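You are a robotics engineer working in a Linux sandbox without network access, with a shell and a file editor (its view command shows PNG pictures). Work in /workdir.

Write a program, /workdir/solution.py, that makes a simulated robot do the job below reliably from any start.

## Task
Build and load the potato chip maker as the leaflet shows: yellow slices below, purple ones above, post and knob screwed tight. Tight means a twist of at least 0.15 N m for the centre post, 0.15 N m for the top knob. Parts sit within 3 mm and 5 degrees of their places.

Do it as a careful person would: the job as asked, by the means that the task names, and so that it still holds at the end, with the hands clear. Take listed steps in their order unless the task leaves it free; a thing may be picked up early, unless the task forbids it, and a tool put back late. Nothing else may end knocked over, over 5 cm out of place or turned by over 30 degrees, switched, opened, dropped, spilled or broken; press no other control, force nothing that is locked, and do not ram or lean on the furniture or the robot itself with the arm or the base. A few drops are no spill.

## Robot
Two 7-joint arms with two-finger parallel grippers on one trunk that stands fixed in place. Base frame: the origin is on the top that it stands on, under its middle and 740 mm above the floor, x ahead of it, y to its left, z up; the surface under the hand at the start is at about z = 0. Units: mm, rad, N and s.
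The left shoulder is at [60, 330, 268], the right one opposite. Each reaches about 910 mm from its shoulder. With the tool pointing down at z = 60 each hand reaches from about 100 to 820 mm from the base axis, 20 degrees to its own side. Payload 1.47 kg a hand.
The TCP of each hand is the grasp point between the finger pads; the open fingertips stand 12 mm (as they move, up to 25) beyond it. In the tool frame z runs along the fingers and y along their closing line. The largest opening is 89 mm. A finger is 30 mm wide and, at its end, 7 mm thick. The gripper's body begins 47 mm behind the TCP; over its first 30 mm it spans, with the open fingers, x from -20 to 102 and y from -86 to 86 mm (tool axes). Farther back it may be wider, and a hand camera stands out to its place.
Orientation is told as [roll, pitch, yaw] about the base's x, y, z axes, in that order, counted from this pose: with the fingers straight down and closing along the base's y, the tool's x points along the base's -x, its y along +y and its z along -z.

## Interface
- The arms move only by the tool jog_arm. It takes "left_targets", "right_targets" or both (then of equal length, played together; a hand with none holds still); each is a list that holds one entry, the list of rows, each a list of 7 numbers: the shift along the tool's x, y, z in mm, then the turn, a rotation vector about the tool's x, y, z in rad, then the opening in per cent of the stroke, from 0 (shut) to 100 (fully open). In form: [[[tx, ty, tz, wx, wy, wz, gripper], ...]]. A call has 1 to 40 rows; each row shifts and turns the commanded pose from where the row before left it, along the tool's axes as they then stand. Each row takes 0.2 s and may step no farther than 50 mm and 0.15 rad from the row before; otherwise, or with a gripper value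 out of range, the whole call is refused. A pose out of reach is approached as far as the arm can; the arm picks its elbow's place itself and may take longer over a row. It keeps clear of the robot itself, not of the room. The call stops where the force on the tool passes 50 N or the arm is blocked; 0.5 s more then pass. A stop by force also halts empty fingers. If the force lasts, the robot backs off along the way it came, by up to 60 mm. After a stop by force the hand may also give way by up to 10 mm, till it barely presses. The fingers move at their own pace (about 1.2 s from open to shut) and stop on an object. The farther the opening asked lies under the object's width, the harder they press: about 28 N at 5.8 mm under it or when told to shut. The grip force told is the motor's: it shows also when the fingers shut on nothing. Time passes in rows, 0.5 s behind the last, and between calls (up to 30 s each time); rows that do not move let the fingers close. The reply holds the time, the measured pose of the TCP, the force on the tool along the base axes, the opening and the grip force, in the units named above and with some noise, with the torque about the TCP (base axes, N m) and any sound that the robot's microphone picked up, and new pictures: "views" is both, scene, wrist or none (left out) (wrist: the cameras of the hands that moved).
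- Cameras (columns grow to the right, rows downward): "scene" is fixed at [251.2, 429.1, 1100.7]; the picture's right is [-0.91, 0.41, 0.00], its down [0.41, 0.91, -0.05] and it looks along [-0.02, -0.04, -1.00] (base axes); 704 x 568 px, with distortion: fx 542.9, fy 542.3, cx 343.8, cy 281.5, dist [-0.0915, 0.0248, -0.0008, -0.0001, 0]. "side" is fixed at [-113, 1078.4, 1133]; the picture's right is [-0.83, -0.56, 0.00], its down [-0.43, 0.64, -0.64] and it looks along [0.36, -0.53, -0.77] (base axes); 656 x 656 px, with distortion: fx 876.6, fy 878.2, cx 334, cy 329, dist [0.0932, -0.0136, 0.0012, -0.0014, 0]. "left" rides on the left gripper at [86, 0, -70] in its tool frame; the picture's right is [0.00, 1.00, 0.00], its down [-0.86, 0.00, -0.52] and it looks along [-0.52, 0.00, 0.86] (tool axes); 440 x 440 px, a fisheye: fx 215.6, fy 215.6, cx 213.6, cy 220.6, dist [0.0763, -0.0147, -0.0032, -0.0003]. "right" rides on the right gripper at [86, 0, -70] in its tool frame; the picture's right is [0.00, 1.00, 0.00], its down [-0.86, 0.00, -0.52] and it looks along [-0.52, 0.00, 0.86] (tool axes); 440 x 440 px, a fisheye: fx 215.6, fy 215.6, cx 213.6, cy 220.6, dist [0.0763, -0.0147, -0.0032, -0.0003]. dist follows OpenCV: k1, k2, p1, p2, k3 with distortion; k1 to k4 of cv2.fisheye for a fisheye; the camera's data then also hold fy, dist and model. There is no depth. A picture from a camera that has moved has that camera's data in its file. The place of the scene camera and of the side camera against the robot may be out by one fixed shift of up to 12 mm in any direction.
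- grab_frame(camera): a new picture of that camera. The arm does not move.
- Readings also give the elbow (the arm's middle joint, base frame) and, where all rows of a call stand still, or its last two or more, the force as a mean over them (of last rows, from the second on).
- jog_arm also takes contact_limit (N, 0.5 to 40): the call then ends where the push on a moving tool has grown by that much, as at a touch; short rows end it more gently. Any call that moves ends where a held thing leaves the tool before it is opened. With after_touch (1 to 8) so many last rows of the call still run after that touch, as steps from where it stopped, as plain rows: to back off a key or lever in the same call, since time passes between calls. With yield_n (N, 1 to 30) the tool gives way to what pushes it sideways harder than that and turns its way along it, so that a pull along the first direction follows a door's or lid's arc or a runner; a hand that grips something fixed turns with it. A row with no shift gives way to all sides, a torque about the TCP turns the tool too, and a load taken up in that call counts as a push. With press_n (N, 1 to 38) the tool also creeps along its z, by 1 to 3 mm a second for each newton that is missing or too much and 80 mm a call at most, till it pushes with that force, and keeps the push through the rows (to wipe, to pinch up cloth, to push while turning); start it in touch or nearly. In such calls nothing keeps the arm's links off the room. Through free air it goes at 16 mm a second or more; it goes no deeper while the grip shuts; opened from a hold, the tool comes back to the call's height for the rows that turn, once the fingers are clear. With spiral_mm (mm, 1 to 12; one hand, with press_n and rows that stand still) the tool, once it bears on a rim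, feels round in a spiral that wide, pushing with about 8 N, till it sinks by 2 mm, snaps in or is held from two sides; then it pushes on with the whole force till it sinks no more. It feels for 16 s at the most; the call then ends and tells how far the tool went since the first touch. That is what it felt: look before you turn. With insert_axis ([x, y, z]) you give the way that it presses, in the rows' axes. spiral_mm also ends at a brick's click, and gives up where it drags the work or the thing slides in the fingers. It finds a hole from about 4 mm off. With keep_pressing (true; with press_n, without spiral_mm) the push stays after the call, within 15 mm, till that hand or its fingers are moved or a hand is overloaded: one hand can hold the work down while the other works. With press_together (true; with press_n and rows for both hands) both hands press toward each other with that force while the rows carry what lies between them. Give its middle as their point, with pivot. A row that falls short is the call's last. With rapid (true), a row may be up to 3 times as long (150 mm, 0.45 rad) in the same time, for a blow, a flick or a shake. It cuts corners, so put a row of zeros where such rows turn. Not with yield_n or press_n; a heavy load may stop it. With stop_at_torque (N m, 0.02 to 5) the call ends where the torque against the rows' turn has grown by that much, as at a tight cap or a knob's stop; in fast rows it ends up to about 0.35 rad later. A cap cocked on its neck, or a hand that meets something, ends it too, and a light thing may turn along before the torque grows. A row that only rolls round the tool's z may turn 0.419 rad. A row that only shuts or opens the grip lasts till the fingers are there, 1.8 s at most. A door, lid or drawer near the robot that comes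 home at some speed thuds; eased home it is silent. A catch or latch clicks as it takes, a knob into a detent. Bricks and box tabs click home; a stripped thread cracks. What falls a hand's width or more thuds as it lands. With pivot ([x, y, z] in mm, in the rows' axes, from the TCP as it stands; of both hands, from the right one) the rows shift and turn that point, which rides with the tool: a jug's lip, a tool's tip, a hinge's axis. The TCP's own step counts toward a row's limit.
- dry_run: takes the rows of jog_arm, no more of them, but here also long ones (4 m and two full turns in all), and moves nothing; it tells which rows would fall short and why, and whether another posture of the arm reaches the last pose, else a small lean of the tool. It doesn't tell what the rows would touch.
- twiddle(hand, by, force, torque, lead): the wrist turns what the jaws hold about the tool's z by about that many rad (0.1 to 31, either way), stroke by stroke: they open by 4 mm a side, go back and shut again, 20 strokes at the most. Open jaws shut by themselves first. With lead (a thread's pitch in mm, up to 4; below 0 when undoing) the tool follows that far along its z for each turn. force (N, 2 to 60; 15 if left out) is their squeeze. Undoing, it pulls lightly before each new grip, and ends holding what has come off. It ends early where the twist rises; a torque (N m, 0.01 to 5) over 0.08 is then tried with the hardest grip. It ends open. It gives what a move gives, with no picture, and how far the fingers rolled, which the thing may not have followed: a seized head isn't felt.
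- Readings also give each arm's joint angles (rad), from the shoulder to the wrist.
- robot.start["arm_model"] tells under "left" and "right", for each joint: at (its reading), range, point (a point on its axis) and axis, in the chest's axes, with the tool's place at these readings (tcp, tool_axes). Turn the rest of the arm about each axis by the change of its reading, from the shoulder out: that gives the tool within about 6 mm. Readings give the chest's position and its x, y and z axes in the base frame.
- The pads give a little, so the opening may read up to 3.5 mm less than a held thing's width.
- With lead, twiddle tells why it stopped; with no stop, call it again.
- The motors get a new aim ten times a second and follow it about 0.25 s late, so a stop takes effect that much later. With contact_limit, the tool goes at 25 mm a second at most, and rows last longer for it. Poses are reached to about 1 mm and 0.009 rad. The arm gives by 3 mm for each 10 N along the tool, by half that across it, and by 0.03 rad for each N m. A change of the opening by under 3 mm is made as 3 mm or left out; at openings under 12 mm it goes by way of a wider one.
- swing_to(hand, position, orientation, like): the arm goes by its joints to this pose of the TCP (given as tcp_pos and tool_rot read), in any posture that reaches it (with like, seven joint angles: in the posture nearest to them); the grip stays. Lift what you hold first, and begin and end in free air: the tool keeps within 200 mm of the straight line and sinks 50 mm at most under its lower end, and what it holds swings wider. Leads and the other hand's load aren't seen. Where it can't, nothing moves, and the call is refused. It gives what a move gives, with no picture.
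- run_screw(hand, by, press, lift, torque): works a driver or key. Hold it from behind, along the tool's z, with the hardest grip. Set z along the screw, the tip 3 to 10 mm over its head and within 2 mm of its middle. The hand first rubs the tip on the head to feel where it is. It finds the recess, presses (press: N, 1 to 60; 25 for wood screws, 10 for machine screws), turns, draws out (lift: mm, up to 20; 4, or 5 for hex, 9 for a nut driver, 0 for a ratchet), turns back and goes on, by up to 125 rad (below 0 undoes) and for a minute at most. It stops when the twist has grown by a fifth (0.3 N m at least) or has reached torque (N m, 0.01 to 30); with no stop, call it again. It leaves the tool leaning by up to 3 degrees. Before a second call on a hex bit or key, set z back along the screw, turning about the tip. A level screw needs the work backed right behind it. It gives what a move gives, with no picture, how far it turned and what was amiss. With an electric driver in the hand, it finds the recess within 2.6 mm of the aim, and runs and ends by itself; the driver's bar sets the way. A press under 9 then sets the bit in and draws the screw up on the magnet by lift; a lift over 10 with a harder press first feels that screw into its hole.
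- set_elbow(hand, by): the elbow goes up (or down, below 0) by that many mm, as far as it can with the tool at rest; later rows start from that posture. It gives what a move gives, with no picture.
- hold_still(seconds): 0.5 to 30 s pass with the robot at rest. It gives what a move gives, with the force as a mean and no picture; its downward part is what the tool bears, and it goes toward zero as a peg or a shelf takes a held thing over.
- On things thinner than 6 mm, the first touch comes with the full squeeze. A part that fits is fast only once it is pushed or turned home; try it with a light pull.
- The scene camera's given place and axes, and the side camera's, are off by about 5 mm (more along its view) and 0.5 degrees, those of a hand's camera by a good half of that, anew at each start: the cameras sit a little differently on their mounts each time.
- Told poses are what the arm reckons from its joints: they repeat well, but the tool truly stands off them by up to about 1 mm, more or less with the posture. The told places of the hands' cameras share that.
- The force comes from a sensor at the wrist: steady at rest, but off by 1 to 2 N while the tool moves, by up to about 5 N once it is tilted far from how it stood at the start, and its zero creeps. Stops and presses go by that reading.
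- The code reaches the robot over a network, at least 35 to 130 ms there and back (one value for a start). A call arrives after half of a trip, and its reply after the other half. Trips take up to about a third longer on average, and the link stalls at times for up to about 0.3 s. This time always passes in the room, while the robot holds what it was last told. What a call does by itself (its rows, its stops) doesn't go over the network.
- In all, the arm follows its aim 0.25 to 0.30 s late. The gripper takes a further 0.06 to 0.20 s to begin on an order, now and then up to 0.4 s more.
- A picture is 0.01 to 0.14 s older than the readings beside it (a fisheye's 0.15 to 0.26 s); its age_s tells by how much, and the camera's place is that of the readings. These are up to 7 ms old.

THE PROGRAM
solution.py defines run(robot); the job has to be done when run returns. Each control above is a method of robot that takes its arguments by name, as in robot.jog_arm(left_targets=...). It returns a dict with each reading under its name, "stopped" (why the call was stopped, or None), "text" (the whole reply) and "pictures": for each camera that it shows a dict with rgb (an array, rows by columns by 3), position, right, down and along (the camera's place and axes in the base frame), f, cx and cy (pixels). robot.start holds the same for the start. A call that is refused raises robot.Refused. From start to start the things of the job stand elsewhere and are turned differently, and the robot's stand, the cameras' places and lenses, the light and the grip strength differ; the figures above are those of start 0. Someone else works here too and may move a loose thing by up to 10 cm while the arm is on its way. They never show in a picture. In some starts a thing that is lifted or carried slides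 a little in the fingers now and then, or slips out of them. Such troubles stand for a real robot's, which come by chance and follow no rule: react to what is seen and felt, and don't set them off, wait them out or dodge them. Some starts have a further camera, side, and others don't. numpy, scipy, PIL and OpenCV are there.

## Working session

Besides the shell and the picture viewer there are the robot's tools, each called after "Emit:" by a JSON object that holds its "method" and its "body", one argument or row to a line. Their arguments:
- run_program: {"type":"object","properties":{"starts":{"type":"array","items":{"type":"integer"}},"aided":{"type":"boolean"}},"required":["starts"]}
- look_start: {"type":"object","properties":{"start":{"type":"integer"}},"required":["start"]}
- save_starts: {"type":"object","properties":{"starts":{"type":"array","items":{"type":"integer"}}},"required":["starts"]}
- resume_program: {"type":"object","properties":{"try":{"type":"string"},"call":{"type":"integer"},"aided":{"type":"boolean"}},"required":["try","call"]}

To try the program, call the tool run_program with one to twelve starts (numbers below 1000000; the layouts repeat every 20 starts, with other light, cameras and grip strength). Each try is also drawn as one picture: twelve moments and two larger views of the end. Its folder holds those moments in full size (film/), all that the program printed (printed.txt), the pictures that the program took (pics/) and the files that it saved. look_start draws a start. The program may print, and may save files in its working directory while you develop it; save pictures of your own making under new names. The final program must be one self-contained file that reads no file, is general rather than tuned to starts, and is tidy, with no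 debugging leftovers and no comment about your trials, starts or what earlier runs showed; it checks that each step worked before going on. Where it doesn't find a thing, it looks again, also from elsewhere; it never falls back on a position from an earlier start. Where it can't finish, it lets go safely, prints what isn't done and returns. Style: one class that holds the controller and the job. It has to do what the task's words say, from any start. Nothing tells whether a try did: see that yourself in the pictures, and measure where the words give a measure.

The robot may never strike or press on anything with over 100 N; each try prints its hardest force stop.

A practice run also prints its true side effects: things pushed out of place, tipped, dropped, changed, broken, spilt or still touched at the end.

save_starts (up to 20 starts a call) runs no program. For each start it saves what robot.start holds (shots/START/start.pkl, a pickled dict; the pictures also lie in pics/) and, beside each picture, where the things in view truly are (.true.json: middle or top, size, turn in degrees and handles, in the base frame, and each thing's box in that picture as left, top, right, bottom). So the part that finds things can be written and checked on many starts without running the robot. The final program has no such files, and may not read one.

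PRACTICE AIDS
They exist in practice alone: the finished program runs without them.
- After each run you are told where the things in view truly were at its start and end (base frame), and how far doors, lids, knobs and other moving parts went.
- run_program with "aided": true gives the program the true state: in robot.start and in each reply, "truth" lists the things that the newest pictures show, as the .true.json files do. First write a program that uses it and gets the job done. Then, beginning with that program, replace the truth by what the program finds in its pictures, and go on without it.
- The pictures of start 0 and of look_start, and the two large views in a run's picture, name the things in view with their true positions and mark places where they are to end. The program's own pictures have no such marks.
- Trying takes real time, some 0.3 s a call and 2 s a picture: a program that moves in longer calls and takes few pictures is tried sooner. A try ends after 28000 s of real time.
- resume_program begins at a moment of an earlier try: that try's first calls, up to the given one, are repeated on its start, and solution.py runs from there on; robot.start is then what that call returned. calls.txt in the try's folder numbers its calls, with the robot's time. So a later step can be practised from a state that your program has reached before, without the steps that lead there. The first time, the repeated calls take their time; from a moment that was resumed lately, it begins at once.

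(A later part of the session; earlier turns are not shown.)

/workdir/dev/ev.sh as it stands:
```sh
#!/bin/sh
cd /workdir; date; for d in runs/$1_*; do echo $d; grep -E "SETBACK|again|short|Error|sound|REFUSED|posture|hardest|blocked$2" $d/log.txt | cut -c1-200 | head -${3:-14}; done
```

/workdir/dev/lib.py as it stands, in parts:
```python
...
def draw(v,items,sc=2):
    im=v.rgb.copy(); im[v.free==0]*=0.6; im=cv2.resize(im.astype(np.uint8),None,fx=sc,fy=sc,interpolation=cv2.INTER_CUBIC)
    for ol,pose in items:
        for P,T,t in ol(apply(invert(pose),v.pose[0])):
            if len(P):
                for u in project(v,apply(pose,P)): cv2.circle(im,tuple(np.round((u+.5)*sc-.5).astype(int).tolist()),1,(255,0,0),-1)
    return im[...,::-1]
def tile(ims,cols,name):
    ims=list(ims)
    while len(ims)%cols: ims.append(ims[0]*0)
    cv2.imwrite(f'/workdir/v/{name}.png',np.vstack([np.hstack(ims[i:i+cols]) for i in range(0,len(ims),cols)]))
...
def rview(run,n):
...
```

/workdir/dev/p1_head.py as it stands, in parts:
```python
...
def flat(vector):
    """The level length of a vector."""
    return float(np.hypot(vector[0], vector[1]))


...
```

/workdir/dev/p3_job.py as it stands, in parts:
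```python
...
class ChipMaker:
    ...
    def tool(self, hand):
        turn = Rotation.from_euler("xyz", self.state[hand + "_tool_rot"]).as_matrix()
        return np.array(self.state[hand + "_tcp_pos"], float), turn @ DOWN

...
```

Emit:
{"method": "run_program", "body": {
  "starts": [31,33,34,36,39,40,41,44,45,47,48,58],
  "aided": true
}}

```text
start 31: the program ran to its end; ended at 81 s after 57 calls; force stops 0; side effects: none; picture: runs/018_start31/film.png
truly, at the start (base frame, mm): drip dish middle [340.0, 137.0, 21.0], turned 78.0 degrees; slotted ring middle [234.0, -412.0, 13.0], turned -87.0 degrees; yellow potato slice middle [225.0, 325.0, 28.0], turned -88.0 degrees; yellow potato slice middle [269.0, 326.0, 28.0], turned -88.0 degrees; yellow potato slice middle [313.0, 328.0, 28.0], turned -88.0 degrees; yellow potato slice middle [357.0, 329.0, 28.0], turned -88.0 degrees; yellow potato slice middle [401.0, 331.0, 28.0], turned -88.0 degrees; yellow potato slice middle [445.0, 332.0, 28.0], turned -88.0 degrees; slotted ring middle [380.0, -316.0, 13.0], turned -87.0 degrees; purple potato slice middle [223.0, 405.0, 28.0], turned -88.0 degrees; purple potato slice middle [267.0, 406.0, 28.0], turned -88.0 degrees; purple potato slice middle [311.0, 408.0, 28.0], turned -88.0 degrees; purple potato slice middle [355.0, 409.0, 28.0], turned -88.0 degrees; purple potato slice middle [399.0, 411.0, 28.0], turned -88.0 degrees; purple potato slice middle [443.0, 412.0, 28.0], turned -88.0 degrees; centre post middle [401.0, -445.0, 49.0], turned 93.0 degrees
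truly, at the end (base frame, mm): drip dish middle [340.0, 137.0, 21.0], turned 78.0 degrees; slotted ring middle [234.0, -412.0, 13.0], turned -87.0 degrees; yellow potato slice middle [225.0, 325.0, 28.0], turned -88.0 degrees; yellow potato slice middle [269.0, 326.0, 28.0], turned -88.0 degrees; yellow potato slice middle [313.0, 328.0, 28.0], turned -88.0 degrees; yellow potato slice middle [357.0, 329.0, 28.0], turned -88.0 degrees; yellow potato slice middle [401.0, 331.0, 28.0], turned -88.0 degrees; yellow potato slice middle [445.0, 332.0, 28.0], turned -88.0 degrees; slotted ring middle [340.0, 138.0, 19.0], turned -5.0 degrees; purple potato slice middle [223.0, 405.0, 28.0], turned -88.0 degrees; purple potato slice middle [267.0, 406.0, 28.0], turned -88.0 degrees; purple potato slice middle [311.0, 408.0, 28.0], turned -88.0 degrees; purple potato slice middle [355.0, 409.0, 28.0], turned -88.0 degrees; purple potato slice middle [399.0, 411.0, 28.0], turned -88.0 degrees; purple potato slice middle [443.0, 412.0, 28.0], turned -88.0 degrees; centre post middle [401.0, -445.0, 49.0], turned 93.0 degrees
Not done: load 0

start 33: the program ran to its end; ended at 883 s after 555 calls; force stops 0; side effects: none; picture: runs/018_start33/film.png
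truly, at the start (base frame, mm): drip dish middle [332.0, 117.0, 21.0], turned -17.0 degrees; slotted ring middle [226.0, -305.0, 13.0], turned -91.0 degrees; yellow potato slice middle [230.0, 373.0, 28.0], turned -75.0 degrees; yellow potato slice middle [273.0, 384.0, 28.0], turned -75.0 degrees; yellow potato slice middle [315.0, 395.0, 28.0], turned -75.0 degrees; yellow potato slice middle [358.0, 407.0, 28.0], turned -75.0 degrees; yellow potato slice middle [400.0, 418.0, 28.0], turned -75.0 degrees; yellow potato slice middle [443.0, 429.0, 28.0], turned -75.0 degrees; slotted ring middle [378.0, -218.0, 13.0], turned -91.0 degrees; purple potato slice middle [210.0, 450.0, 28.0], turned -75.0 degrees; purple potato slice middle [252.0, 461.0, 28.0], turned -75.0 degrees; purple potato slice middle [295.0, 473.0, 28.0], turned -75.0 degrees; purple potato slice middle [337.0, 484.0, 28.0], turned -75.0 degrees; purple potato slice middle [380.0, 495.0, 28.0], turned -75.0 degrees; purple potato slice middle [422.0, 507.0, 28.0], turned -75.0 degrees; centre post middle [390.0, -348.0, 49.0], turned 89.0 degrees
truly, at the end (base frame, mm): drip dish middle [331.0, 117.0, 21.0], turned -17.0 degrees; slotted ring middle [332.0, 117.0, 95.0], turned -70.0 degrees; yellow potato slice middle [353.0, 70.0, 35.0], turned 113.0 degrees; yellow potato slice middle [302.0, 75.0, 35.0], turned -127.0 degrees; yellow potato slice middle [282.0, 123.0, 35.0], turned -7.0 degrees; yellow potato slice middle [380.0, 112.0, 35.0], turned -7.0 degrees; yellow potato slice middle [313.0, 163.0, 35.0], turned -67.0 degrees; yellow potato slice middle [362.0, 156.0, 35.0], turned 53.0 degrees; slotted ring middle [332.0, 117.0, 19.0], turned -67.0 degrees; purple potato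 slice middle [380.0, 109.0, 111.0], turned 170.0 degrees; purple potato slice middle [350.0, 69.0, 111.0], turned 110.0 degrees; purple potato slice middle [300.0, 78.0, 111.0], turned 50.0 degrees; purple potato slice middle [284.0, 126.0, 111.0], turned 169.0 degrees; purple potato slice middle [316.0, 163.0, 111.0], turned 110.0 degrees; purple potato slice middle [365.0, 156.0, 111.0], turned -130.0 degrees; centre post middle [331.0, 117.0, 72.0], turned 141.0 degrees

start 34: the program ran to its end; ended at 864 s after 538 calls; force stops 0; side effects: none; picture: runs/018_start34/film.png
truly, at the start (base frame, mm): drip dish middle [328.0, 3.0, 21.0], turned -93.0 degrees; slotted ring middle [236.0, -413.0, 13.0], turned -90.0 degrees; yellow potato slice middle [240.0, 294.0, 28.0], turned -85.0 degrees; yellow potato slice middle [284.0, 298.0, 28.0], turned -85.0 degrees; yellow potato slice middle [328.0, 302.0, 28.0], turned -85.0 degrees; yellow potato slice middle [372.0, 306.0, 28.0], turned -85.0 degrees; yellow potato slice middle [416.0, 310.0, 28.0], turned -85.0 degrees; yellow potato slice middle [459.0, 314.0, 28.0], turned -85.0 degrees; slotted ring middle [385.0, -322.0, 13.0], turned -90.0 degrees; purple potato slice middle [233.0, 374.0, 28.0], turned -85.0 degrees; purple potato slice middle [277.0, 378.0, 28.0], turned -85.0 degrees; purple potato slice middle [321.0, 382.0, 28.0], turned -85.0 degrees; purple potato slice middle [365.0, 386.0, 28.0], turned -85.0 degrees; purple potato slice middle [408.0, 390.0, 28.0], turned -85.0 degrees; purple potato slice middle [452.0, 394.0, 28.0], turned -85.0 degrees; centre post middle [401.0, -452.0, 49.0], turned 90.0 degrees
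truly, at the end (base frame, mm): drip dish middle [328.0, 3.0, 21.0], turned -93.0 degrees; slotted ring middle [329.0, 4.0, 95.0], turned -21.0 degrees; yellow potato slice middle [375.0, -12.0, 35.0], turned -20.0 degrees; yellow potato slice middle [338.0, -43.0, 35.0], turned -79.0 degrees; yellow potato slice middle [293.0, -28.0, 35.0], turned -139.0 degrees; yellow potato slice middle [282.0, 20.0, 35.0], turned -20.0 degrees; yellow potato slice middle [319.0, 54.0, 35.0], turned -79.0 degrees; yellow potato slice middle [366.0, 36.0, 35.0], turned 41.0 degrees; slotted ring middle [329.0, 4.0, 19.0], turned -19.0 degrees; purple potato slice middle [368.0, 36.0, 111.0], turned -141.0 degrees; purple potato slice middle [376.0, -14.0, 111.0], turned 159.0 degrees; purple potato slice middle [336.0, -46.0, 111.0], turned 99.0 degrees; purple potato slice middle [290.0, -27.0, 111.0], turned 38.0 degrees; purple potato slice middle [283.0, 23.0, 111.0], turned 159.0 degrees; purple potato slice middle [321.0, 53.0, 111.0], turned 98.0 degrees; centre post middle [328.0, 3.0, 72.0], turned 172.0 degrees

start 36: the program ran to its end; ended at 862 s after 556 calls; force stops 0; side effects: none; picture: runs/018_start36/film.png
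truly, at the start (base frame, mm): drip dish middle [286.0, 307.0, 21.0], turned -11.0 degrees; slotted ring middle [167.0, -130.0, 13.0], turned -88.0 degrees; yellow potato slice middle [179.0, 522.0, 28.0], turned -81.0 degrees; yellow potato slice middle [222.0, 529.0, 28.0], turned -81.0 degrees; yellow potato slice middle [266.0, 536.0, 28.0], turned -81.0 degrees; yellow potato slice middle [309.0, 543.0, 28.0], turned -81.0 degrees; yellow potato slice middle [353.0, 550.0, 28.0], turned -81.0 degrees; yellow potato slice middle [396.0, 557.0, 28.0], turned -81.0 degrees; slotted ring middle [315.0, -36.0, 13.0], turned -88.0 degrees; purple potato slice middle [166.0, 601.0, 28.0], turned -81.0 degrees; purple potato slice middle [210.0, 608.0, 28.0], turned -81.0 degrees; purple potato slice middle [253.0, 615.0, 28.0], turned -81.0 degrees; purple potato slice middle [297.0, 622.0, 28.0], turned -81.0 degrees; purple potato slice middle [340.0, 629.0, 28.0], turned -81.0 degrees; purple potato slice middle [383.0, 636.0, 28.0], turned -81.0 degrees; centre post middle [334.0, -165.0, 49.0], turned 92.0 degrees
truly, at the end (base frame, mm): drip dish middle [286.0, 307.0, 21.0], turned -11.0 degrees; slotted ring middle [286.0, 307.0, 95.0], turned -93.0 degrees; yellow potato slice middle [332.0, 283.0, 35.0], turned 151.0 degrees; yellow potato slice middle [287.0, 260.0, 35.0], turned 91.0 degrees; yellow potato slice middle [242.0, 281.0, 35.0], turned -149.0 degrees; yellow potato slice middle [244.0, 331.0, 35.0], turned 151.0 degrees; yellow potato slice middle [285.0, 358.0, 35.0], turned -89.0 degrees; yellow potato slice middle [330.0, 334.0, 35.0], turned -149.0 degrees; slotted ring middle [287.0, 308.0, 19.0], turned -29.0 degrees; purple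 potato slice middle [282.0, 256.0, 111.0], turned 86.0 degrees; purple potato slice middle [240.0, 284.0, 111.0], turned -153.0 degrees; purple potato slice middle [245.0, 333.0, 111.0], turned 147.0 degrees; purple potato slice middle [288.0, 357.0, 111.0], turned -93.0 degrees; purple potato slice middle [332.0, 330.0, 111.0], turned -153.0 degrees; purple potato slice middle [327.0, 279.0, 111.0], turned 146.0 degrees; top knob middle [286.0, 307.0, 118.0], turned 145.0 degrees

start 39: the program ran to its end; ended at 845 s after 550 calls; force stops 0; side effects: none; picture: runs/018_start39/film.png
truly, at the start (base frame, mm): drip dish middle [324.0, 249.0, 21.0], turned 168.0 degrees; slotted ring middle [233.0, -208.0, 13.0], turned -94.0 degrees; yellow potato slice middle [232.0, 548.0, 28.0], turned -84.0 degrees; yellow potato slice middle [275.0, 553.0, 28.0], turned -84.0 degrees; yellow potato slice middle [319.0, 557.0, 28.0], turned -84.0 degrees; yellow potato slice middle [363.0, 562.0, 28.0], turned -84.0 degrees; yellow potato slice middle [407.0, 566.0, 28.0], turned -84.0 degrees; yellow potato slice middle [450.0, 571.0, 28.0], turned -84.0 degrees; slotted ring middle [390.0, -129.0, 13.0], turned -94.0 degrees; purple potato slice middle [223.0, 628.0, 28.0], turned -84.0 degrees; purple potato slice middle [267.0, 632.0, 28.0], turned -84.0 degrees; purple potato slice middle [311.0, 637.0, 28.0], turned -84.0 degrees; purple potato slice middle [355.0, 641.0, 28.0], turned -84.0 degrees; purple potato slice middle [399.0, 646.0, 28.0], turned -84.0 degrees; purple potato slice middle [442.0, 650.0, 28.0], turned -84.0 degrees; centre post middle [395.0, -260.0, 49.0], turned 86.0 degrees
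truly, at the end (base frame, mm): drip dish middle [322.0, 249.0, 21.0], turned 166.0 degrees; slotted ring middle [323.0, 249.0, 95.0], turned -51.0 degrees; yellow potato slice middle [373.0, 258.0, 35.0], turned -168.0 degrees; yellow potato slice middle [355.0, 211.0, 35.0], turned 131.0 degrees; yellow potato slice middle [306.0, 201.0, 35.0], turned 71.0 degrees; yellow potato slice middle [275.0, 240.0, 35.0], turned -169.0 degrees; yellow potato slice middle [291.0, 285.0, 35.0], turned 131.0 degrees; yellow potato slice middle [339.0, 297.0, 35.0], turned -109.0 degrees; slotted ring middle [322.0, 249.0, 19.0], turned -49.0 degrees; purple potato slice middle [373.0, 257.0, 111.0], turned -170.0 degrees; purple potato slice middle [355.0, 209.0, 111.0], turned 129.0 degrees; purple potato slice middle [304.0, 201.0, 111.0], turned 69.0 degrees; purple potato slice middle [275.0, 241.0, 111.0], turned -171.0 degrees; purple potato slice middle [292.0, 287.0, 111.0], turned 129.0 degrees; purple potato slice middle [341.0, 296.0, 111.0], turned -112.0 degrees; top knob middle [322.0, 249.0, 118.0], turned 69.0 degrees

start 40: the program ran to its end; ended at 760 s after 500 calls; force stops 0; side effects: none; picture: runs/018_start40/film.png
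truly, at the start (base frame, mm): drip dish middle [322.0, 311.0, 21.0], turned 58.0 degrees; slotted ring middle [239.0, -54.0, 13.0], turned -89.0 degrees; yellow potato slice middle [214.0, 578.0, 28.0], turned -93.0 degrees; yellow potato slice middle [258.0, 576.0, 28.0], turned -93.0 degrees; yellow potato slice middle [302.0, 574.0, 28.0], turned -93.0 degrees; yellow potato slice middle [345.0, 571.0, 28.0], turned -93.0 degrees; yellow potato slice middle [389.0, 569.0, 28.0], turned -93.0 degrees; yellow potato slice middle [433.0, 567.0, 28.0], turned -93.0 degrees; slotted ring middle [389.0, 37.0, 13.0], turned -89.0 degrees; purple potato slice middle [218.0, 658.0, 28.0], turned -93.0 degrees; purple potato slice middle [262.0, 656.0, 28.0], turned -93.0 degrees; purple potato slice middle [306.0, 654.0, 28.0], turned -93.0 degrees; purple potato slice middle [350.0, 651.0, 28.0], turned -93.0 degrees; purple potato slice middle [394.0, 649.0, 28.0], turned -93.0 degrees; purple potato slice middle [438.0, 646.0, 28.0], turned -93.0 degrees; centre post middle [405.0, -93.0, 49.0], turned 91.0 degrees
truly, at the end (base frame, mm): drip dish middle [322.0, 311.0, 21.0], turned 58.0 degrees; slotted ring middle [323.0, 311.0, 95.0], turned -35.0 degrees; yellow potato slice middle [364.0, 284.0, 35.0], turned 147.0 degrees; yellow potato slice middle [320.0, 260.0, 35.0], turned 87.0 degrees; yellow potato slice middle [278.0, 289.0, 35.0], turned -153.0 degrees; yellow potato slice middle [280.0, 339.0, 35.0], turned 146.0 degrees; yellow potato slice middle [324.0, 363.0, 35.0], turned -93.0 degrees; yellow potato slice middle [366.0, 334.0, 35.0], turned -153.0 degrees; slotted ring middle [322.0, 312.0, 19.0], turned -33.0 degrees; purple potato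 slice middle [364.0, 281.0, 111.0], turned 145.0 degrees; purple potato slice middle [319.0, 261.0, 111.0], turned 85.0 degrees; purple potato slice middle [278.0, 291.0, 111.0], turned -155.0 degrees; purple potato slice middle [283.0, 339.0, 111.0], turned 145.0 degrees; purple potato slice middle [327.0, 362.0, 111.0], turned -95.0 degrees; purple potato slice middle [369.0, 333.0, 111.0], turned -155.0 degrees; centre post middle [322.0, 311.0, 72.0], turned 136.0 degrees

start 41: the program ran to its end; ended at 789 s after 504 calls; force stops 0; side effects: none; picture: runs/018_start41/film.png
truly, at the start (base frame, mm): drip dish middle [347.0, 353.0, 21.0], turned 86.0 degrees; slotted ring middle [247.0, -131.0, 13.0], turned -84.0 degrees; yellow potato slice middle [212.0, 646.0, 28.0], turned -104.0 degrees; yellow potato slice middle [255.0, 636.0, 28.0], turned -104.0 degrees; yellow potato slice middle [298.0, 625.0, 28.0], turned -104.0 degrees; yellow potato slice middle [340.0, 614.0, 28.0], turned -104.0 degrees; yellow potato slice middle [383.0, 603.0, 28.0], turned -104.0 degrees; yellow potato slice middle [426.0, 593.0, 28.0], turned -104.0 degrees; slotted ring middle [387.0, -26.0, 13.0], turned -84.0 degrees; purple potato slice middle [232.0, 724.0, 28.0], turned -104.0 degrees; purple potato slice middle [275.0, 713.0, 28.0], turned -104.0 degrees; purple potato slice middle [317.0, 703.0, 28.0], turned -104.0 degrees; purple potato slice middle [360.0, 692.0, 28.0], turned -104.0 degrees; purple potato slice middle [403.0, 681.0, 28.0], turned -104.0 degrees; purple potato slice middle [445.0, 670.0, 28.0], turned -104.0 degrees; centre post middle [415.0, -154.0, 49.0], turned 96.0 degrees
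truly, at the end (base frame, mm): drip dish middle [346.0, 353.0, 21.0], turned 87.0 degrees; slotted ring middle [346.0, 352.0, 95.0], turned -25.0 degrees; yellow potato slice middle [393.0, 333.0, 35.0], turned 157.0 degrees; yellow potato slice middle [353.0, 303.0, 35.0], turned 97.0 degrees; yellow potato slice middle [307.0, 323.0, 35.0], turned -143.0 degrees; yellow potato slice middle [302.0, 372.0, 35.0], turned 157.0 degrees; yellow potato slice middle [341.0, 404.0, 35.0], turned -83.0 degrees; yellow potato slice middle [387.0, 383.0, 35.0], turned -144.0 degrees; slotted ring middle [347.0, 353.0, 19.0], turned -23.0 degrees; purple potato slice middle [392.0, 331.0, 111.0], turned 156.0 degrees; purple potato slice middle [351.0, 302.0, 111.0], turned 95.0 degrees; purple potato slice middle [306.0, 324.0, 111.0], turned -145.0 degrees; purple potato slice middle [302.0, 373.0, 111.0], turned 154.0 degrees; purple potato slice middle [342.0, 403.0, 111.0], turned -85.0 degrees; purple potato slice middle [388.0, 382.0, 111.0], turned -145.0 degrees; centre post middle [346.0, 353.0, 72.0], turned 147.0 degrees

start 44: the program ran to its end; ended at 76 s after 56 calls; force stops 0; side effects: none; picture: runs/018_start44/film.png
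truly, at the start (base frame, mm): drip dish middle [342.0, 1.0, 21.0], turned -159.0 degrees; slotted ring middle [269.0, -412.0, 13.0], turned -92.0 degrees; yellow potato slice middle [224.0, 361.0, 28.0], turned -108.0 degrees; yellow potato slice middle [266.0, 348.0, 28.0], turned -108.0 degrees; yellow potato slice middle [308.0, 334.0, 28.0], turned -108.0 degrees; yellow potato slice middle [350.0, 321.0, 28.0], turned -108.0 degrees; yellow potato slice middle [391.0, 307.0, 28.0], turned -108.0 degrees; yellow potato slice middle [433.0, 294.0, 28.0], turned -108.0 degrees; slotted ring middle [422.0, -327.0, 13.0], turned -92.0 degrees; purple potato slice middle [248.0, 437.0, 28.0], turned -108.0 degrees; purple potato slice middle [290.0, 424.0, 28.0], turned -108.0 degrees; purple potato slice middle [332.0, 410.0, 28.0], turned -108.0 degrees; purple potato slice middle [374.0, 397.0, 28.0], turned -108.0 degrees; purple potato slice middle [416.0, 384.0, 28.0], turned -108.0 degrees; purple potato slice middle [458.0, 370.0, 28.0], turned -108.0 degrees; centre post middle [432.0, -458.0, 49.0], turned 88.0 degrees
truly, at the end (base frame, mm): drip dish middle [342.0, 1.0, 21.0], turned -159.0 degrees; slotted ring middle [269.0, -412.0, 13.0], turned -92.0 degrees; yellow potato slice middle [224.0, 361.0, 28.0], turned -108.0 degrees; yellow potato slice middle [266.0, 348.0, 28.0], turned -108.0 degrees; yellow potato slice middle [308.0, 334.0, 28.0], turned -108.0 degrees; yellow potato slice middle [350.0, 321.0, 28.0], turned -108.0 degrees; yellow potato slice middle [391.0, 307.0, 28.0], turned -108.0 degrees; yellow potato slice middle [433.0, 294.0, 28.0], turned -108.0 degrees; slotted ring middle [342.0, 1.0, 19.0], turned -19.0 degrees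; purple potato slice middle [248.0, 437.0, 28.0], turned -108.0 degrees; purple potato slice middle [290.0, 424.0, 28.0], turned -108.0 degrees; purple potato slice middle [332.0, 410.0, 28.0], turned -108.0 degrees; purple potato slice middle [374.0, 397.0, 28.0], turned -108.0 degrees; purple potato slice middle [416.0, 384.0, 28.0], turned -108.0 degrees; purple potato slice middle [458.0, 370.0, 28.0], turned -108.0 degrees; centre post middle [432.0, -458.0, 49.0], turned 88.0 degrees
Not done: load 0

start 45: the program ran to its end; ended at 971 s after 610 calls; force stops 0; side effects: none; picture: runs/018_start45/film.png
truly, at the start (base frame, mm): drip dish middle [281.0, 147.0, 21.0], turned 54.0 degrees; slotted ring middle [234.0, -209.0, 13.0], turned -93.0 degrees; yellow potato slice middle [173.0, 512.0, 28.0], turned -98.0 degrees; yellow potato slice middle [217.0, 506.0, 28.0], turned -98.0 degrees; yellow potato slice middle [260.0, 500.0, 28.0], turned -98.0 degrees; yellow potato slice middle [304.0, 494.0, 28.0], turned -98.0 degrees; yellow potato slice middle [348.0, 488.0, 28.0], turned -98.0 degrees; yellow potato slice middle [391.0, 482.0, 28.0], turned -98.0 degrees; slotted ring middle [390.0, -128.0, 13.0], turned -93.0 degrees; purple potato slice middle [184.0, 591.0, 28.0], turned -98.0 degrees; purple potato slice middle [228.0, 585.0, 28.0], turned -98.0 degrees; purple potato slice middle [271.0, 579.0, 28.0], turned -98.0 degrees; purple potato slice middle [315.0, 573.0, 28.0], turned -98.0 degrees; purple potato slice middle [358.0, 567.0, 28.0], turned -98.0 degrees; purple potato slice middle [402.0, 561.0, 28.0], turned -98.0 degrees; centre post middle [397.0, -259.0, 49.0], turned 87.0 degrees
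truly, at the end (base frame, mm): drip dish middle [281.0, 147.0, 21.0], turned 55.0 degrees; slotted ring middle [282.0, 147.0, 95.0], turned -69.0 degrees; yellow potato slice middle [330.0, 142.0, 35.0], turned 172.0 degrees; yellow potato slice middle [301.0, 102.0, 35.0], turned 112.0 degrees; yellow potato slice middle [251.0, 109.0, 35.0], turned 53.0 degrees; yellow potato slice middle [232.0, 154.0, 35.0], turned 173.0 degrees; yellow potato slice middle [264.0, 193.0, 35.0], turned 113.0 degrees; yellow potato slice middle [312.0, 189.0, 35.0], turned -127.0 degrees; slotted ring middle [282.0, 148.0, 19.0], turned -67.0 degrees; purple potato slice middle [333.0, 139.0, 111.0], turned 172.0 degrees; purple potato slice middle [300.0, 100.0, 111.0], turned 112.0 degrees; purple potato slice middle [250.0, 107.0, 111.0], turned 51.0 degrees; purple potato slice middle [234.0, 154.0, 111.0], turned 172.0 degrees; purple potato slice middle [264.0, 192.0, 111.0], turned 111.0 degrees; purple potato slice middle [314.0, 188.0, 111.0], turned -128.0 degrees; centre post middle [281.0, 147.0, 72.0], turned 139.0 degrees

start 47: the program ran to its end; ended at 933 s after 533 calls; force stops 0; side effects: none; picture: runs/018_start47/film.png
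truly, at the start (base frame, mm): drip dish middle [338.0, -75.0, 21.0], turned -14.0 degrees; slotted ring middle [259.0, -514.0, 13.0], turned -85.0 degrees; yellow potato slice middle [215.0, 209.0, 28.0], turned -83.0 degrees; yellow potato slice middle [259.0, 215.0, 28.0], turned -83.0 degrees; yellow potato slice middle [302.0, 220.0, 28.0], turned -83.0 degrees; yellow potato slice middle [346.0, 225.0, 28.0], turned -83.0 degrees; yellow potato slice middle [390.0, 231.0, 28.0], turned -83.0 degrees; yellow potato slice middle [433.0, 236.0, 28.0], turned -83.0 degrees; slotted ring middle [401.0, -412.0, 13.0], turned -85.0 degrees; purple potato slice middle [205.0, 288.0, 28.0], turned -83.0 degrees; purple potato slice middle [249.0, 294.0, 28.0], turned -83.0 degrees; purple potato slice middle [292.0, 299.0, 28.0], turned -83.0 degrees; purple potato slice middle [336.0, 305.0, 28.0], turned -83.0 degrees; purple potato slice middle [380.0, 310.0, 28.0], turned -83.0 degrees; purple potato slice middle [423.0, 316.0, 28.0], turned -83.0 degrees; centre post middle [427.0, -540.0, 49.0], turned 95.0 degrees
truly, at the end (base frame, mm): drip dish middle [338.0, -75.0, 21.0], turned -14.0 degrees; slotted ring middle [337.0, -75.0, 95.0], turned 33.0 degrees; yellow potato slice middle [385.0, -96.0, 35.0], turned -24.0 degrees; yellow potato slice middle [343.0, -124.0, 35.0], turned -84.0 degrees; yellow potato slice middle [297.0, -104.0, 35.0], turned 35.0 degrees; yellow potato slice middle [291.0, -54.0, 35.0], turned -24.0 degrees; yellow potato slice middle [333.0, -25.0, 35.0], turned -84.0 degrees; yellow potato slice middle [377.0, -47.0, 35.0], turned 36.0 degrees; slotted ring middle [338.0, -75.0, 19.0], turned -24.0 degrees; purple potato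 slice middle [381.0, -46.0, 111.0], turned -147.0 degrees; purple potato slice middle [384.0, -97.0, 111.0], turned -27.0 degrees; purple potato slice middle [340.0, -123.0, 111.0], turned -87.0 degrees; purple potato slice middle [295.0, -103.0, 111.0], turned 33.0 degrees; purple potato slice middle [291.0, -51.0, 111.0], turned -27.0 degrees; purple potato slice middle [335.0, -23.0, 111.0], turned -87.0 degrees; centre post middle [338.0, -75.0, 72.0], turned 176.0 degrees

start 48: the program ran to its end; ended at 915 s after 608 calls; force stops 0; side effects: ch slice10 is still touched; picture: runs/018_start48/film.png
truly, at the start (base frame, mm): drip dish middle [330.0, -1.0, 21.0], turned 86.0 degrees; slotted ring middle [234.0, -375.0, 13.0], turned -87.0 degrees; yellow potato slice middle [245.0, 340.0, 28.0], turned -82.0 degrees; yellow potato slice middle [289.0, 346.0, 28.0], turned -82.0 degrees; yellow potato slice middle [332.0, 352.0, 28.0], turned -82.0 degrees; yellow potato slice middle [376.0, 358.0, 28.0], turned -82.0 degrees; yellow potato slice middle [419.0, 364.0, 28.0], turned -82.0 degrees; yellow potato slice middle [463.0, 369.0, 28.0], turned -82.0 degrees; slotted ring middle [380.0, -278.0, 13.0], turned -87.0 degrees; purple potato slice middle [234.0, 419.0, 28.0], turned -82.0 degrees; purple potato slice middle [278.0, 425.0, 28.0], turned -82.0 degrees; purple potato slice middle [321.0, 431.0, 28.0], turned -82.0 degrees; purple potato slice middle [365.0, 437.0, 28.0], turned -82.0 degrees; purple potato slice middle [409.0, 443.0, 28.0], turned -82.0 degrees; purple potato slice middle [452.0, 449.0, 28.0], turned -82.0 degrees; centre post middle [401.0, -407.0, 49.0], turned 93.0 degrees
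truly, at the end (base frame, mm): drip dish middle [328.0, -1.0, 21.0], turned 85.0 degrees; slotted ring middle [327.0, -1.0, 95.0], turned -23.0 degrees; yellow potato slice middle [376.0, -18.0, 35.0], turned -20.0 degrees; yellow potato slice middle [337.0, -48.0, 35.0], turned -80.0 degrees; yellow potato slice middle [290.0, -32.0, 35.0], turned -142.0 degrees; yellow potato slice middle [280.0, 17.0, 35.0], turned -21.0 degrees; yellow potato slice middle [321.0, 48.0, 35.0], turned -81.0 degrees; yellow potato slice middle [367.0, 31.0, 35.0], turned 39.0 degrees; slotted ring middle [329.0, -1.0, 19.0], turned -21.0 degrees; purple potato slice middle [271.0, 323.0, 499.0], turned -90.0 degrees; purple potato slice middle [334.0, -52.0, 111.0], turned 97.0 degrees; purple potato slice middle [287.0, -32.0, 111.0], turned 37.0 degrees; purple potato slice middle [282.0, 18.0, 111.0], turned 157.0 degrees; purple potato slice middle [321.0, 47.0, 111.0], turned 97.0 degrees; purple potato slice middle [368.0, 30.0, 111.0], turned -143.0 degrees; centre post middle [328.0, -1.0, 72.0], turned 128.0 degrees
Not done: load 1

start 58: the program ran to its end; ended at 857 s after 542 calls; force stops 0; side effects: none; picture: runs/018_start58/film.png
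truly, at the start (base frame, mm): drip dish middle [343.0, 99.0, 21.0], turned 169.0 degrees; slotted ring middle [255.0, -406.0, 13.0], turned -92.0 degrees; yellow potato slice middle [244.0, 330.0, 28.0], turned -86.0 degrees; yellow potato slice middle [288.0, 333.0, 28.0], turned -86.0 degrees; yellow potato slice middle [332.0, 337.0, 28.0], turned -86.0 degrees; yellow potato slice middle [376.0, 340.0, 28.0], turned -86.0 degrees; yellow potato slice middle [419.0, 343.0, 28.0], turned -86.0 degrees; yellow potato slice middle [463.0, 347.0, 28.0], turned -86.0 degrees; slotted ring middle [407.0, -321.0, 13.0], turned -92.0 degrees; purple potato slice middle [238.0, 410.0, 28.0], turned -86.0 degrees; purple potato slice middle [282.0, 413.0, 28.0], turned -86.0 degrees; purple potato slice middle [326.0, 416.0, 28.0], turned -86.0 degrees; purple potato slice middle [370.0, 420.0, 28.0], turned -86.0 degrees; purple potato slice middle [413.0, 423.0, 28.0], turned -86.0 degrees; purple potato slice middle [457.0, 426.0, 28.0], turned -86.0 degrees; centre post middle [418.0, -451.0, 49.0], turned 88.0 degrees
truly, at the end (base frame, mm): drip dish middle [343.0, 99.0, 21.0], turned 170.0 degrees; slotted ring middle [343.0, 99.0, 95.0], turned -12.0 degrees; yellow potato slice middle [376.0, 139.0, 35.0], turned -129.0 degrees; yellow potato slice middle [391.0, 93.0, 35.0], turned -10.0 degrees; yellow potato slice middle [361.0, 55.0, 35.0], turned -70.0 degrees; yellow potato slice middle [312.0, 62.0, 35.0], turned -129.0 degrees; yellow potato slice middle [293.0, 109.0, 35.0], turned -9.0 degrees; yellow potato slice middle [326.0, 147.0, 35.0], turned -70.0 degrees; slotted ring middle [343.0, 100.0, 19.0], turned -9.0 degrees; purple potato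 slice middle [377.0, 137.0, 111.0], turned -132.0 degrees; purple potato slice middle [393.0, 89.0, 111.0], turned 168.0 degrees; purple potato slice middle [359.0, 51.0, 111.0], turned 108.0 degrees; purple potato slice middle [310.0, 61.0, 111.0], turned 48.0 degrees; purple potato slice middle [295.0, 110.0, 111.0], turned 168.0 degrees; purple potato slice middle [328.0, 146.0, 111.0], turned 108.0 degrees; centre post middle [343.0, 99.0, 72.0], turned 171.0 degrees
```

```bash
cd /workdir/dev; ./ev.sh 018 "|righting" 14 | grep -v posture | cut -c1-170; for r in 31 44; do grep -A14 -m1 "STEP load 0" ../runs/018_start$r/log.txt | cut -c1-250; done
```

```text
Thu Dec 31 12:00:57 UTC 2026
runs/018_start31
[36] REFUSED swing_to it found no way there; nothing moved
[36 56.8] SETBACK it found no way there; nothing moved
[41] REFUSED swing_to it found no way there; nothing moved
[41 62.2] SETBACK it found no way there; nothing moved
[46] REFUSED swing_to it found no way there; nothing moved
[46 67.6] SETBACK it found no way there; nothing moved
[50] REFUSED swing_to it found no way there; nothing moved
[50 71.2] SETBACK it found no way there; nothing moved
[54] REFUSED swing_to it found no way there; nothing moved
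[54 74.7] SETBACK it found no way there; nothing moved
runs/018_start33
[125 193.2] SETBACK no slice left
[253 399.1] righting 0 1
runs/018_start34
runs/018_start36
[107 150.3] again rack [(array([280.8, 576.8,  -0.1]), 0.96, 0.85)]
[111 156.6] SETBACK the yellow slipped out of the fingers
[122 171.0] again rack [(array([280.8, 576.5,  -0.5]), 0.96, 0.86)]
[163 225.8] righting 0 5
[510 794.5] again rack []
[510 794.5] SETBACK the rack is not where it was
[521 810.4] again rack [(array([280.3, 581.2,   0. ]), 0.76, 0.88)]
runs/018_start39
[248 385.1] righting 0 5
runs/018_start40
[421 648.4] again rack [(array([326.3, 614.9,   0.2]), 0.77, 0.76)]
[439 673.8] again rack [(array([325.7, 615.9,   0.1]), 0.77, 0.8)]
[488 741.6] SETBACK the slice did not go into its slot
runs/018_start41
runs/018_start44
[36] REFUSED swing_to it found no way there; nothing moved
[36 54.9] SETBACK it found no way there; nothing moved
[40] REFUSED swing_to it found no way there; nothing moved
[40 58.0] SETBACK it found no way there; nothing moved
[44] REFUSED swing_to it found no way there; nothing moved
[44 61.2] SETBACK it found no way there; nothing moved
[48] REFUSED swing_to it found no way there; nothing moved
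[48 64.4] SETBACK it found no way there; nothing moved
[53] REFUSED swing_to it found no way there; nothing moved
[53 69.1] SETBACK it found no way there; nothing moved
runs/018_start45
[240 375.9] righting 0 1
[255 399.3] righting 0 2
[270 418.6] righting 0 1
[325 502.4] again knob [(array([ 228.4, -143.8,    3. ]), 1.0, 0.94)]
[333 514.0] again knob [(array([ 228.6, -166.9,    3. ]), 1.0, 0.88)]
[351 539.0] SETBACK the knob did not go onto the thread
[356 545.2] SETBACK the knob did not go onto the thread
[364 553.8] SETBACK the knob did not go onto the thread
runs/018_start47
runs/018_start48
[248 383.5] righting 0 3
[266 408.9] righting 0 5
[328 499.8] SETBACK the knob did not go onto the thread
[336 508.3] SETBACK the knob did not go onto the thread
[341 514.4] SETBACK the knob did not go onto the thread
[349 522.8] SETBACK the knob did not go onto the thread
[580 880.9] SETBACK the slice did not go into its slot
[585 887.1] SETBACK the slice did not go into its slot
[593 895.7] SETBACK the slice did not go into its slot
[600 903.5] SETBACK the slice did not go into its slot
[605 909.7] SETBACK the slice did not go into its slot
runs/018_start58
[119 172.1] again rack [(array([350.9, 375.9,   0.5]), 0.76, 0.92)]
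[160 226.8] righting 0 5
[30 50.8] STEP load 0
[34 55.5] see ring 0 [340.3 137.8  10.6] 55.6 1.0 0.78
[34 55.5] leans {0: None, 1: None, 2: None, 3: None, 4: None, 5: None}
[36] REFUSED swing_to it found no way there; nothing moved
[36 56.8] SETBACK it found no way there; nothing moved
[37 58.7] STEP load 0
[39 60.9] see ring 0 [340.2 137.7  10.5] 55.5 1.0 0.78
[39 60.9] leans {0: None, 1: None, 2: None, 3: None, 4: None, 5: None}
[41] REFUSED swing_to it found no way there; nothing moved
[41 62.2] SETBACK it found no way there; nothing moved
[42 64.0] STEP load 0
[44 66.2] see ring 0 [340.3 137.7  10.5] 55.4 1.0 0.79
[44 66.2] leans {0: None, 1: None, 2: None, 3: None, 4: None, 5: None}
[46] REFUSED swing_to it found no way there; nothing moved
[46 67.6] SETBACK it found no way there; nothing moved
[30 48.6] STEP load 0
[34 53.6] see ring 0 [341.2   1.2  10.3] 100.7 1.0 0.75
[34 53.6] leans {0: None, 1: None, 2: None, 3: None, 4: None, 5: None}
[36] REFUSED swing_to it found no way there; nothing moved
[36 54.9] SETBACK it found no way there; nothing moved
[36 54.9] STEP load 0
[38 56.8] see ring 0 [341.1   1.1  10.3] 100.7 1.0 0.77
[38 56.8] leans {0: None, 1: None, 2: None, 3: None, 4: None, 5: None}
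[40] REFUSED swing_to it found no way there; nothing moved
[40 58.0] SETBACK it found no way there; nothing moved
[40 58.0] STEP load 0
[42 60.0] see ring 0 [341.2   1.1  10.2] 100.8 1.0 0.74
[42 60.0] leans {0: None, 1: None, 2: None, 3: None, 4: None, 5: None}
[44] REFUSED swing_to it found no way there; nothing moved
[44 61.2] SETBACK it found no way there; nothing moved
```

```bash
cd /workdir/dev; grep -A42 -m1 "STEP set_on_thread knob" ../runs/018_start48/log.txt | cut -c1-170; grep -A30 -m1 "STEP set_on_thread knob" ../runs/018_start45/log.txt | cut -c1-170; tail -32 ../runs/018_start48/log.txt | cut -c1-170; for d in ../runs/018_*; do grep -h "see ring 1" $d/log.txt | head -2 | cut -c1-100 | tr '\n' ' '; grep -h "see ring 0" $d/log.txt | tail -1; done
```

```text
[301 461.1] STEP set_on_thread knob
[312 481.2] confirm knob [ 213.2 -245.6    3.2] 0.0 1.0 1.0
[317 486.8] grab knob left miss [ 0.5  0.4 -0.6] [1.267, 0.668, 0.049, 1.688, -0.042, 0.791, 0.29]
[318 488.4] width 27.6 27.8 [0.1, 0.4, 0.0]
[323 494.3] in hand knob [ 0.9  0.  -1.4] [-0. -0. -0.] 0.44 1.0
[323 494.3] confirm dish [329.2  -2.    0. ] 0.0 1.0 0.86
[328 499.8]   jog_arm {'stopped': "stopped in row 8 (left hand): the force on the tool changed by as much as was asked"}
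[328 499.8] on thread 12.42 [0.2, 0.7, 0.8] [0.0, 0.02, -0.01]
[328 499.8] SETBACK the knob did not go onto the thread
[329 501.2] STEP set_on_thread knob
[331 502.8] in hand knob [ 0.9  0.  -1.4] [ 0.  -0.2  0. ] 0.44 0.95
[331 502.8] confirm dish [329.8  -2.1   0. ] 0.0 1.0 0.83
[336 508.3]   jog_arm {'stopped': "stopped in row 7 (left hand): the force on the tool changed by as much as was asked"}
[336 508.3] on thread 12.52 [0.0, 0.4, 0.2] [-0.03, 0.03, 0.0]
[336 508.3] SETBACK the knob did not go onto the thread
[337 509.7] STEP set_on_thread knob
[339 511.4] in hand knob [ 0.9  0.  -1.3] [ 0.  -0.1 -0. ] 0.44 0.98
[339 511.4] confirm dish [329.4  -1.6   0. ] 0.0 1.0 0.86
[341 514.4]   jog_arm {'stopped': "stopped in row 8 (left hand): the force on the tool changed by as much as was asked"}
[341 514.4] on thread 12.42 [-0.1, 0.4, 0.5] [-0.01, 0.02, 0.0]
[341 514.4] SETBACK the knob did not go onto the thread
[342 515.8] STEP set_on_thread knob
[344 517.5] in hand knob [ 0.9 -0.  -1.3] [ 0.  -0.3  0. ] 0.44 0.98
[344 517.5] confirm dish [329.3  -2.1   0. ] 0.0 1.0 0.83
[349 522.8]   jog_arm {'stopped': "stopped in row 7 (left hand): the force on the tool changed by as much as was asked"}
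[349 522.8] on thread 12.22 [0.1, 0.2, 0.3] [-0.03, 0.01, 0.0]
[349 522.8] SETBACK the knob did not go onto the thread
[350 524.2] STEP set_on_thread knob
[352 525.8] in hand knob [ 1.   0.  -1.4] [-0.  -0.3 -0. ] 0.44 0.93
[352 525.8] confirm dish [329.5  -1.7   0. ] 0.0 1.0 0.81
[356 530.6]   jog_arm {'stopped': "stopped in row 9 (left hand): the force on the tool changed by as much as was asked"}
[356 530.6] on thread 10.92 [-0.2, 0.5, -0.1] [-0.03, 0.02, 0.0]
[358 533.4] STEP screw_down knob
[359 534.2] confirm dish [329.8  -1.9   0. ] 0.0 1.0 1.0
[359 534.2] stands [329.61  -1.84 111.89] 1.0 0.89
[362 538.9] centre 0.23 0.91
[364 542.5] centre -1.03 0.89
[368 546.6] grip [ 0.21 -0.06 -0.68] [-0.06  0.08  0.1 ] [0.2, 0.2, 0.1]
[369 551.3] stroke 3.14 [328.75  -1.1  114.27] [-1.2, -0.6, 3.6] [-0.05, 0.02, 0.02] [0.826, -0.031, 0.061, 2.337, 0.012, 0.833, -1.585]
[376 559.8] grip [ 0.66 -0.1   0.19] [-0.06  0.08  0.  ] [0.3, -0.1, 0.1]
[377 564.4] stroke 3.15 [328.71  -1.23 113.64] [-0.5, -3.3, 1.9] [-0.03, 0.09, 0.01] [0.717, -0.03, 0.169, 2.337, 0.014, 0.829, -1.581]
[382 571.9] grip [-0.09 -0.23 -0.23] [-0.13  0.16  0.  ] [-0.9, 0.0, 0.2]
[383 576.6] stroke 3.14 [328.77  -1.11 113.02] [-1.2, 1.1, 2.5] [-0.04, 0.04, 0.02] [0.625, -0.024, 0.262, 2.33, 0.01, 0.838, -1.585]
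[317 490.0] STEP set_on_thread knob
[325 502.4] confirm knob [227.7 -77.4   3. ] 0.0 1.0 0.5
[325 502.4] again knob [(array([ 228.4, -143.8,    3. ]), 1.0, 0.94)]
[333 514.0] confirm knob [ 232.9 -153.4    3.8] 0.0 1.0 0.08
[333 514.0] again knob [(array([ 228.6, -166.9,    3. ]), 1.0, 0.88)]
[341 525.0] confirm knob [ 228.9 -167.     3. ] 0.0 1.0 1.0
[343 528.1] grab knob left miss [ 0.   0.3 -1.2] [1.199, 0.476, 0.045, 2.019, -0.037, 0.649, 0.223]
[344 529.8] width 27.2 27.8 [0.0, 0.4, 0.1]
[349 535.9] in hand knob [ 0.3 -0.  -1.2] [-0.  -0.2 -0. ] 0.44 0.9
[349 535.9] confirm dish [282. 146.   0.] 0.0 1.0 0.81
[351 539.0]   jog_arm {'stopped': "stopped in row 7 (left hand): the force on the tool changed by as much as was asked"}
[351 539.0] on thread 11.37 [-0.4, 0.7, -0.1] [-0.08, -0.01, 0.0]
[351 539.0] SETBACK the knob did not go onto the thread
[352 540.4] STEP set_on_thread knob
[354 542.1] in hand knob [ 0.1  0.  -1. ] [-0.  -0.1 -0. ] 0.44 0.98
[354 542.1] confirm dish [281.7 146.    0. ] 0.0 1.0 0.84
[356 545.2]   jog_arm {'stopped': "stopped in row 8 (left hand): the force on the tool changed by as much as was asked"}
[356 545.2] on thread 11.47 [-0.4, 0.4, -0.1] [-0.06, -0.03, 0.0]
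[356 545.2] SETBACK the knob did not go onto the thread
[357 546.6] STEP set_on_thread knob
[359 548.3] in hand knob [ 0.3  0.  -1.1] [-0.  0.  0.] 0.44 0.95
[359 548.3] confirm dish [281.6 145.6   0. ] 0.0 1.0 0.78
[364 553.8]   jog_arm {'stopped': "stopped in row 7 (left hand): the force on the tool changed by as much as was asked"}
[364 553.8] on thread 11.07 [-0.6, 0.6, 0.3] [-0.06, -0.02, 0.01]
[364 553.8] SETBACK the knob did not go onto the thread
[365 555.2] STEP set_on_thread knob
[367 556.9] in hand knob [ 0.4 -0.  -1.2] [-0.  -0.1 -0. ] 0.44 0.85
[367 556.9] confirm dish [281.6 146.    0. ] 0.0 1.0 0.8
[372 563.1]   jog_arm {'stopped': "stopped in row 11 (left hand): the force on the tool changed by as much as was asked"}
[372 563.1] on thread 5.87 [-0.2, 0.4, 0.0] [-0.05, 0.0, 0.0]
[374 566.0] STEP screw_down knob
[557 850.1] see ring 1 [328.   -1.6  86.2] 36.9 0.58 0.74
[560 854.5] slice down 4 -0.13 slid -1.0 [ 0.6 -0.3  0.1] [0.2, 0.1, -0.3]
[566 862.8] confirm rack [347.9 401.6   0.6] 97.7 0.9 0.67
[566 862.8] slice purple [-5.  -1.1  0.1] 1.0 0.55
[569 867.0] grab purple left miss [-0.5  0.3  0.5] [-0.721, -0.421, -0.084, 2.998, 0.332, 0.81, 0.651]
[570 868.5] width 2.4 24.7 [0.3, -0.2, -0.3]
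[573 873.5] posture [0.84 0.03 0.   2.08 0.   1.02 0.44] [0.693, 0.033, 0.152, 2.086, -0.009, 1.023, 0.447]
[575 875.1] see ring 1 [328.4  -1.3  86.3] 37.1 0.63 0.69
[580 880.9]   jog_arm {'stopped': "stopped in row 8 (left hand): the force on the tool changed by as much as was asked"}
[580 880.9] slice down 5 8.57 slid -3.0 [ 0.8  0.6 -8.6] [0.8, -0.2, 0.0]
[580 880.9] SETBACK the slice did not go into its slot
[581 882.3] STEP load 1
[583 884.0] see ring 1 [328.   -1.2  86.4] 37.0 0.61 0.68
[585 887.1]   jog_arm {'stopped': "stopped in row 7 (left hand): the force on the tool changed by as much as was asked"}
[585 887.1] slice down 5 8.87 slid -3.75 [ 0.6 -0.  -8.9] [0.8, -0.2, 0.0]
[585 887.1] SETBACK the slice did not go into its slot
[586 888.5] STEP load 1
[588 890.1] see ring 1 [328.2  -1.   86.2] 37.0 0.62 0.72
[593 895.7]   jog_arm {'stopped': "stopped in row 7 (left hand): the force on the tool changed by as much as was asked"}
[593 895.7] slice down 5 8.97 slid -3.25 [ 0.4  0.7 -9. ] [1.1, -0.1, 0.0]
[593 895.7] SETBACK the slice did not go into its slot
[594 897.1] STEP load 1
[596 898.8] see ring 1 [328.4  -1.   86.3] 37.0 0.63 0.68
[600 903.5]   jog_arm {'stopped': "stopped in row 7 (left hand): the force on the tool changed by as much as was asked"}
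[600 903.5] slice down 5 8.17 slid -3.75 [ 1.2 -0.1 -8.2] [1.2, -0.1, 0.0]
[600 903.5] SETBACK the slice did not go into its slot
[601 905.0] STEP load 1
[603 906.6] see ring 1 [328.   -1.3  86.3] 37.1 0.61 0.71
[605 909.7]   jog_arm {'stopped': "stopped in row 7 (left hand): the force on the tool changed by as much as was asked"}
[605 909.7] slice down 5 8.37 slid -3.0 [ 1.3  0.  -8.4] [1.0, 0.0, -0.1]
[605 909.7] SETBACK the slice did not go into its slot
cpu 10
[52 73.3] see ring 0 [340.6 137.3  10.4] 55.6 1.0 0.78
[292 459.0] see ring 1 [332.7 116.5  86.2] 52.6 0.88 0.92 [424 688.4] see ring 1 [331.3 117.1  86.3] 49.6 0.91 0.85 [273 429.4] see ring 0 [332.7 116.7  10.4] 53.1 1.0 0.81
[271 417.1] see ring 1 [328.3   3.7  86.4] 101.2 0.9 0.95 [409 676.5] see ring 1 [328.7   3.8  86.2] 98.2 0.88 0.85 [252 389.5] see ring 0 [329.6   3.2  10.4] 40.9 1.0 0.77
[289 432.1] see ring 1 [285.1 306.3  85.9] -28.1 0.88 0.89 [420 682.3] see ring 1 [285.2 305.9  86.2] -33.4 0.91 0.84 [262 389.3] see ring 0 [285.3 306.9  10.1] 31.4 1.0 0.76
[292 450.6] see ring 1 [324.2 248.6  86.3] 72.2 0.88 0.91 [416 658.6] see ring 1 [323.1 250.   86. ] 69.0 0.93 0.82 [262 403.0] see ring 0 [323.9 247.6  10.6] 72.2 1.0 0.75
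[255 384.5] see ring 1 [322.8 310.8  86.3] 27.4 0.87 0.89 [374 586.1] see ring 1 [322.7 311.3  86.3] 24.3 0.93 0.85 [228 343.0] see ring 0 [321.8 312.2  10.8] 27.5 1.0 0.74
[260 395.3] see ring 1 [345.7 352.3  85.7] 36.9 0.88 0.89 [392 628.8] see ring 1 [345.5 352.7  85.9] 34.7 0.92 0.83 [231 350.8] see ring 0 [346.7 352.8  10.1] 36.7 1.0 0.74
[51 67.9] see ring 0 [341.1   1.2  10.2] 100.6 1.0 0.74
[317 490.0] see ring 1 [282.  145.6  86.2] 52.9 0.88 0.95 [489 791.3] see ring 1 [281.1 146.7  86.1] 50.8 0.87 0.81 [289 442.1] see ring 0 [281.8 146.9  10.4] 52.8 1.0 0.78
[271 471.0] see ring 1 [336.7 -74.3  86.3] 95.7 0.88 0.93 [411 741.5] see ring 1 [338.  -73.8  86. ] 93.2 0.92 0.9 [249 433.1] see ring 0 [337.9 -75.2  10.5] 35.9 1.0 0.78
[301 461.1] see ring 1 [327.1  -1.7  86.6] 39.7 0.94 0.94 [462 713.4] see ring 1 [327.5  -1.2  86.7] 36.8 0.93 0.89 [279 427.3] see ring 0 [329.5  -0.8  10.7] 39.8 1.0 0.75
[290 452.1] see ring 1 [343.2  99.2  86.4] 111.7 0.89 0.92 [426 681.0] see ring 1 [342.8  99.5  86.3] 107.9 0.9 0.8 [268 421.4] see ring 0 [343.4 100.4  10.6] 111.0 1.0 0.77
```

```bash
cd /workdir/dev; cat > t8.py <<'E'
from lib import *
ims=[]
for run,n in (('018_start48',323),('018_start45',349),('018_start48',566),('018_start48',575),('018_start36',107),('018_start36',510)):
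    v=rview(run,n); ims.append(cv2.resize(draw(v,[]),(660,660)))
    print(run,n,[(t['name'][:6],t['centre'],t['tilt']) for t in v.d['truth'] if 'knob' in t['name'] or 'post' in t['name'] or flat(np.subtract(t['centre'],v.tool[0]))<70 and 'purple' in t['name']],v.tool[0])
tile(ims,3,'a')
E
python3 t8.py
```

```text
018_start48 323 [('centre', [329.0, -1.0, 72.0], 0)] [326.9  -1.6 168.8]
018_start45 349 [('centre', [281.0, 146.0, 72.0], 0)] [281.6 145.1 169.1]
018_start48 566 [('purple', [234.0, 419.0, 28.0], 5), ('centre', [328.0, -1.0, 72.0], 0)] [282.3 437.   89.9]
018_start48 575 [('purple', [367.0, -19.0, 157.0], 15), ('purple', [334.0, -52.0, 111.0], 8), ('purple', [368.0, 30.0, 111.0], 8), ('centre', [328.0, -1.0, 72.0], 0)] [374.4 -21.7 189.8]
018_start36 107 [('centre', [334.0, -165.0, 49.0], 0)] [271.2 535.9  91.3]
018_start36 510 [('purple', [210.0, 608.0, 28.0], 5), ('centre', [286.0, 307.0, 72.0], 0)] [259.2 614.4  90.9]
```

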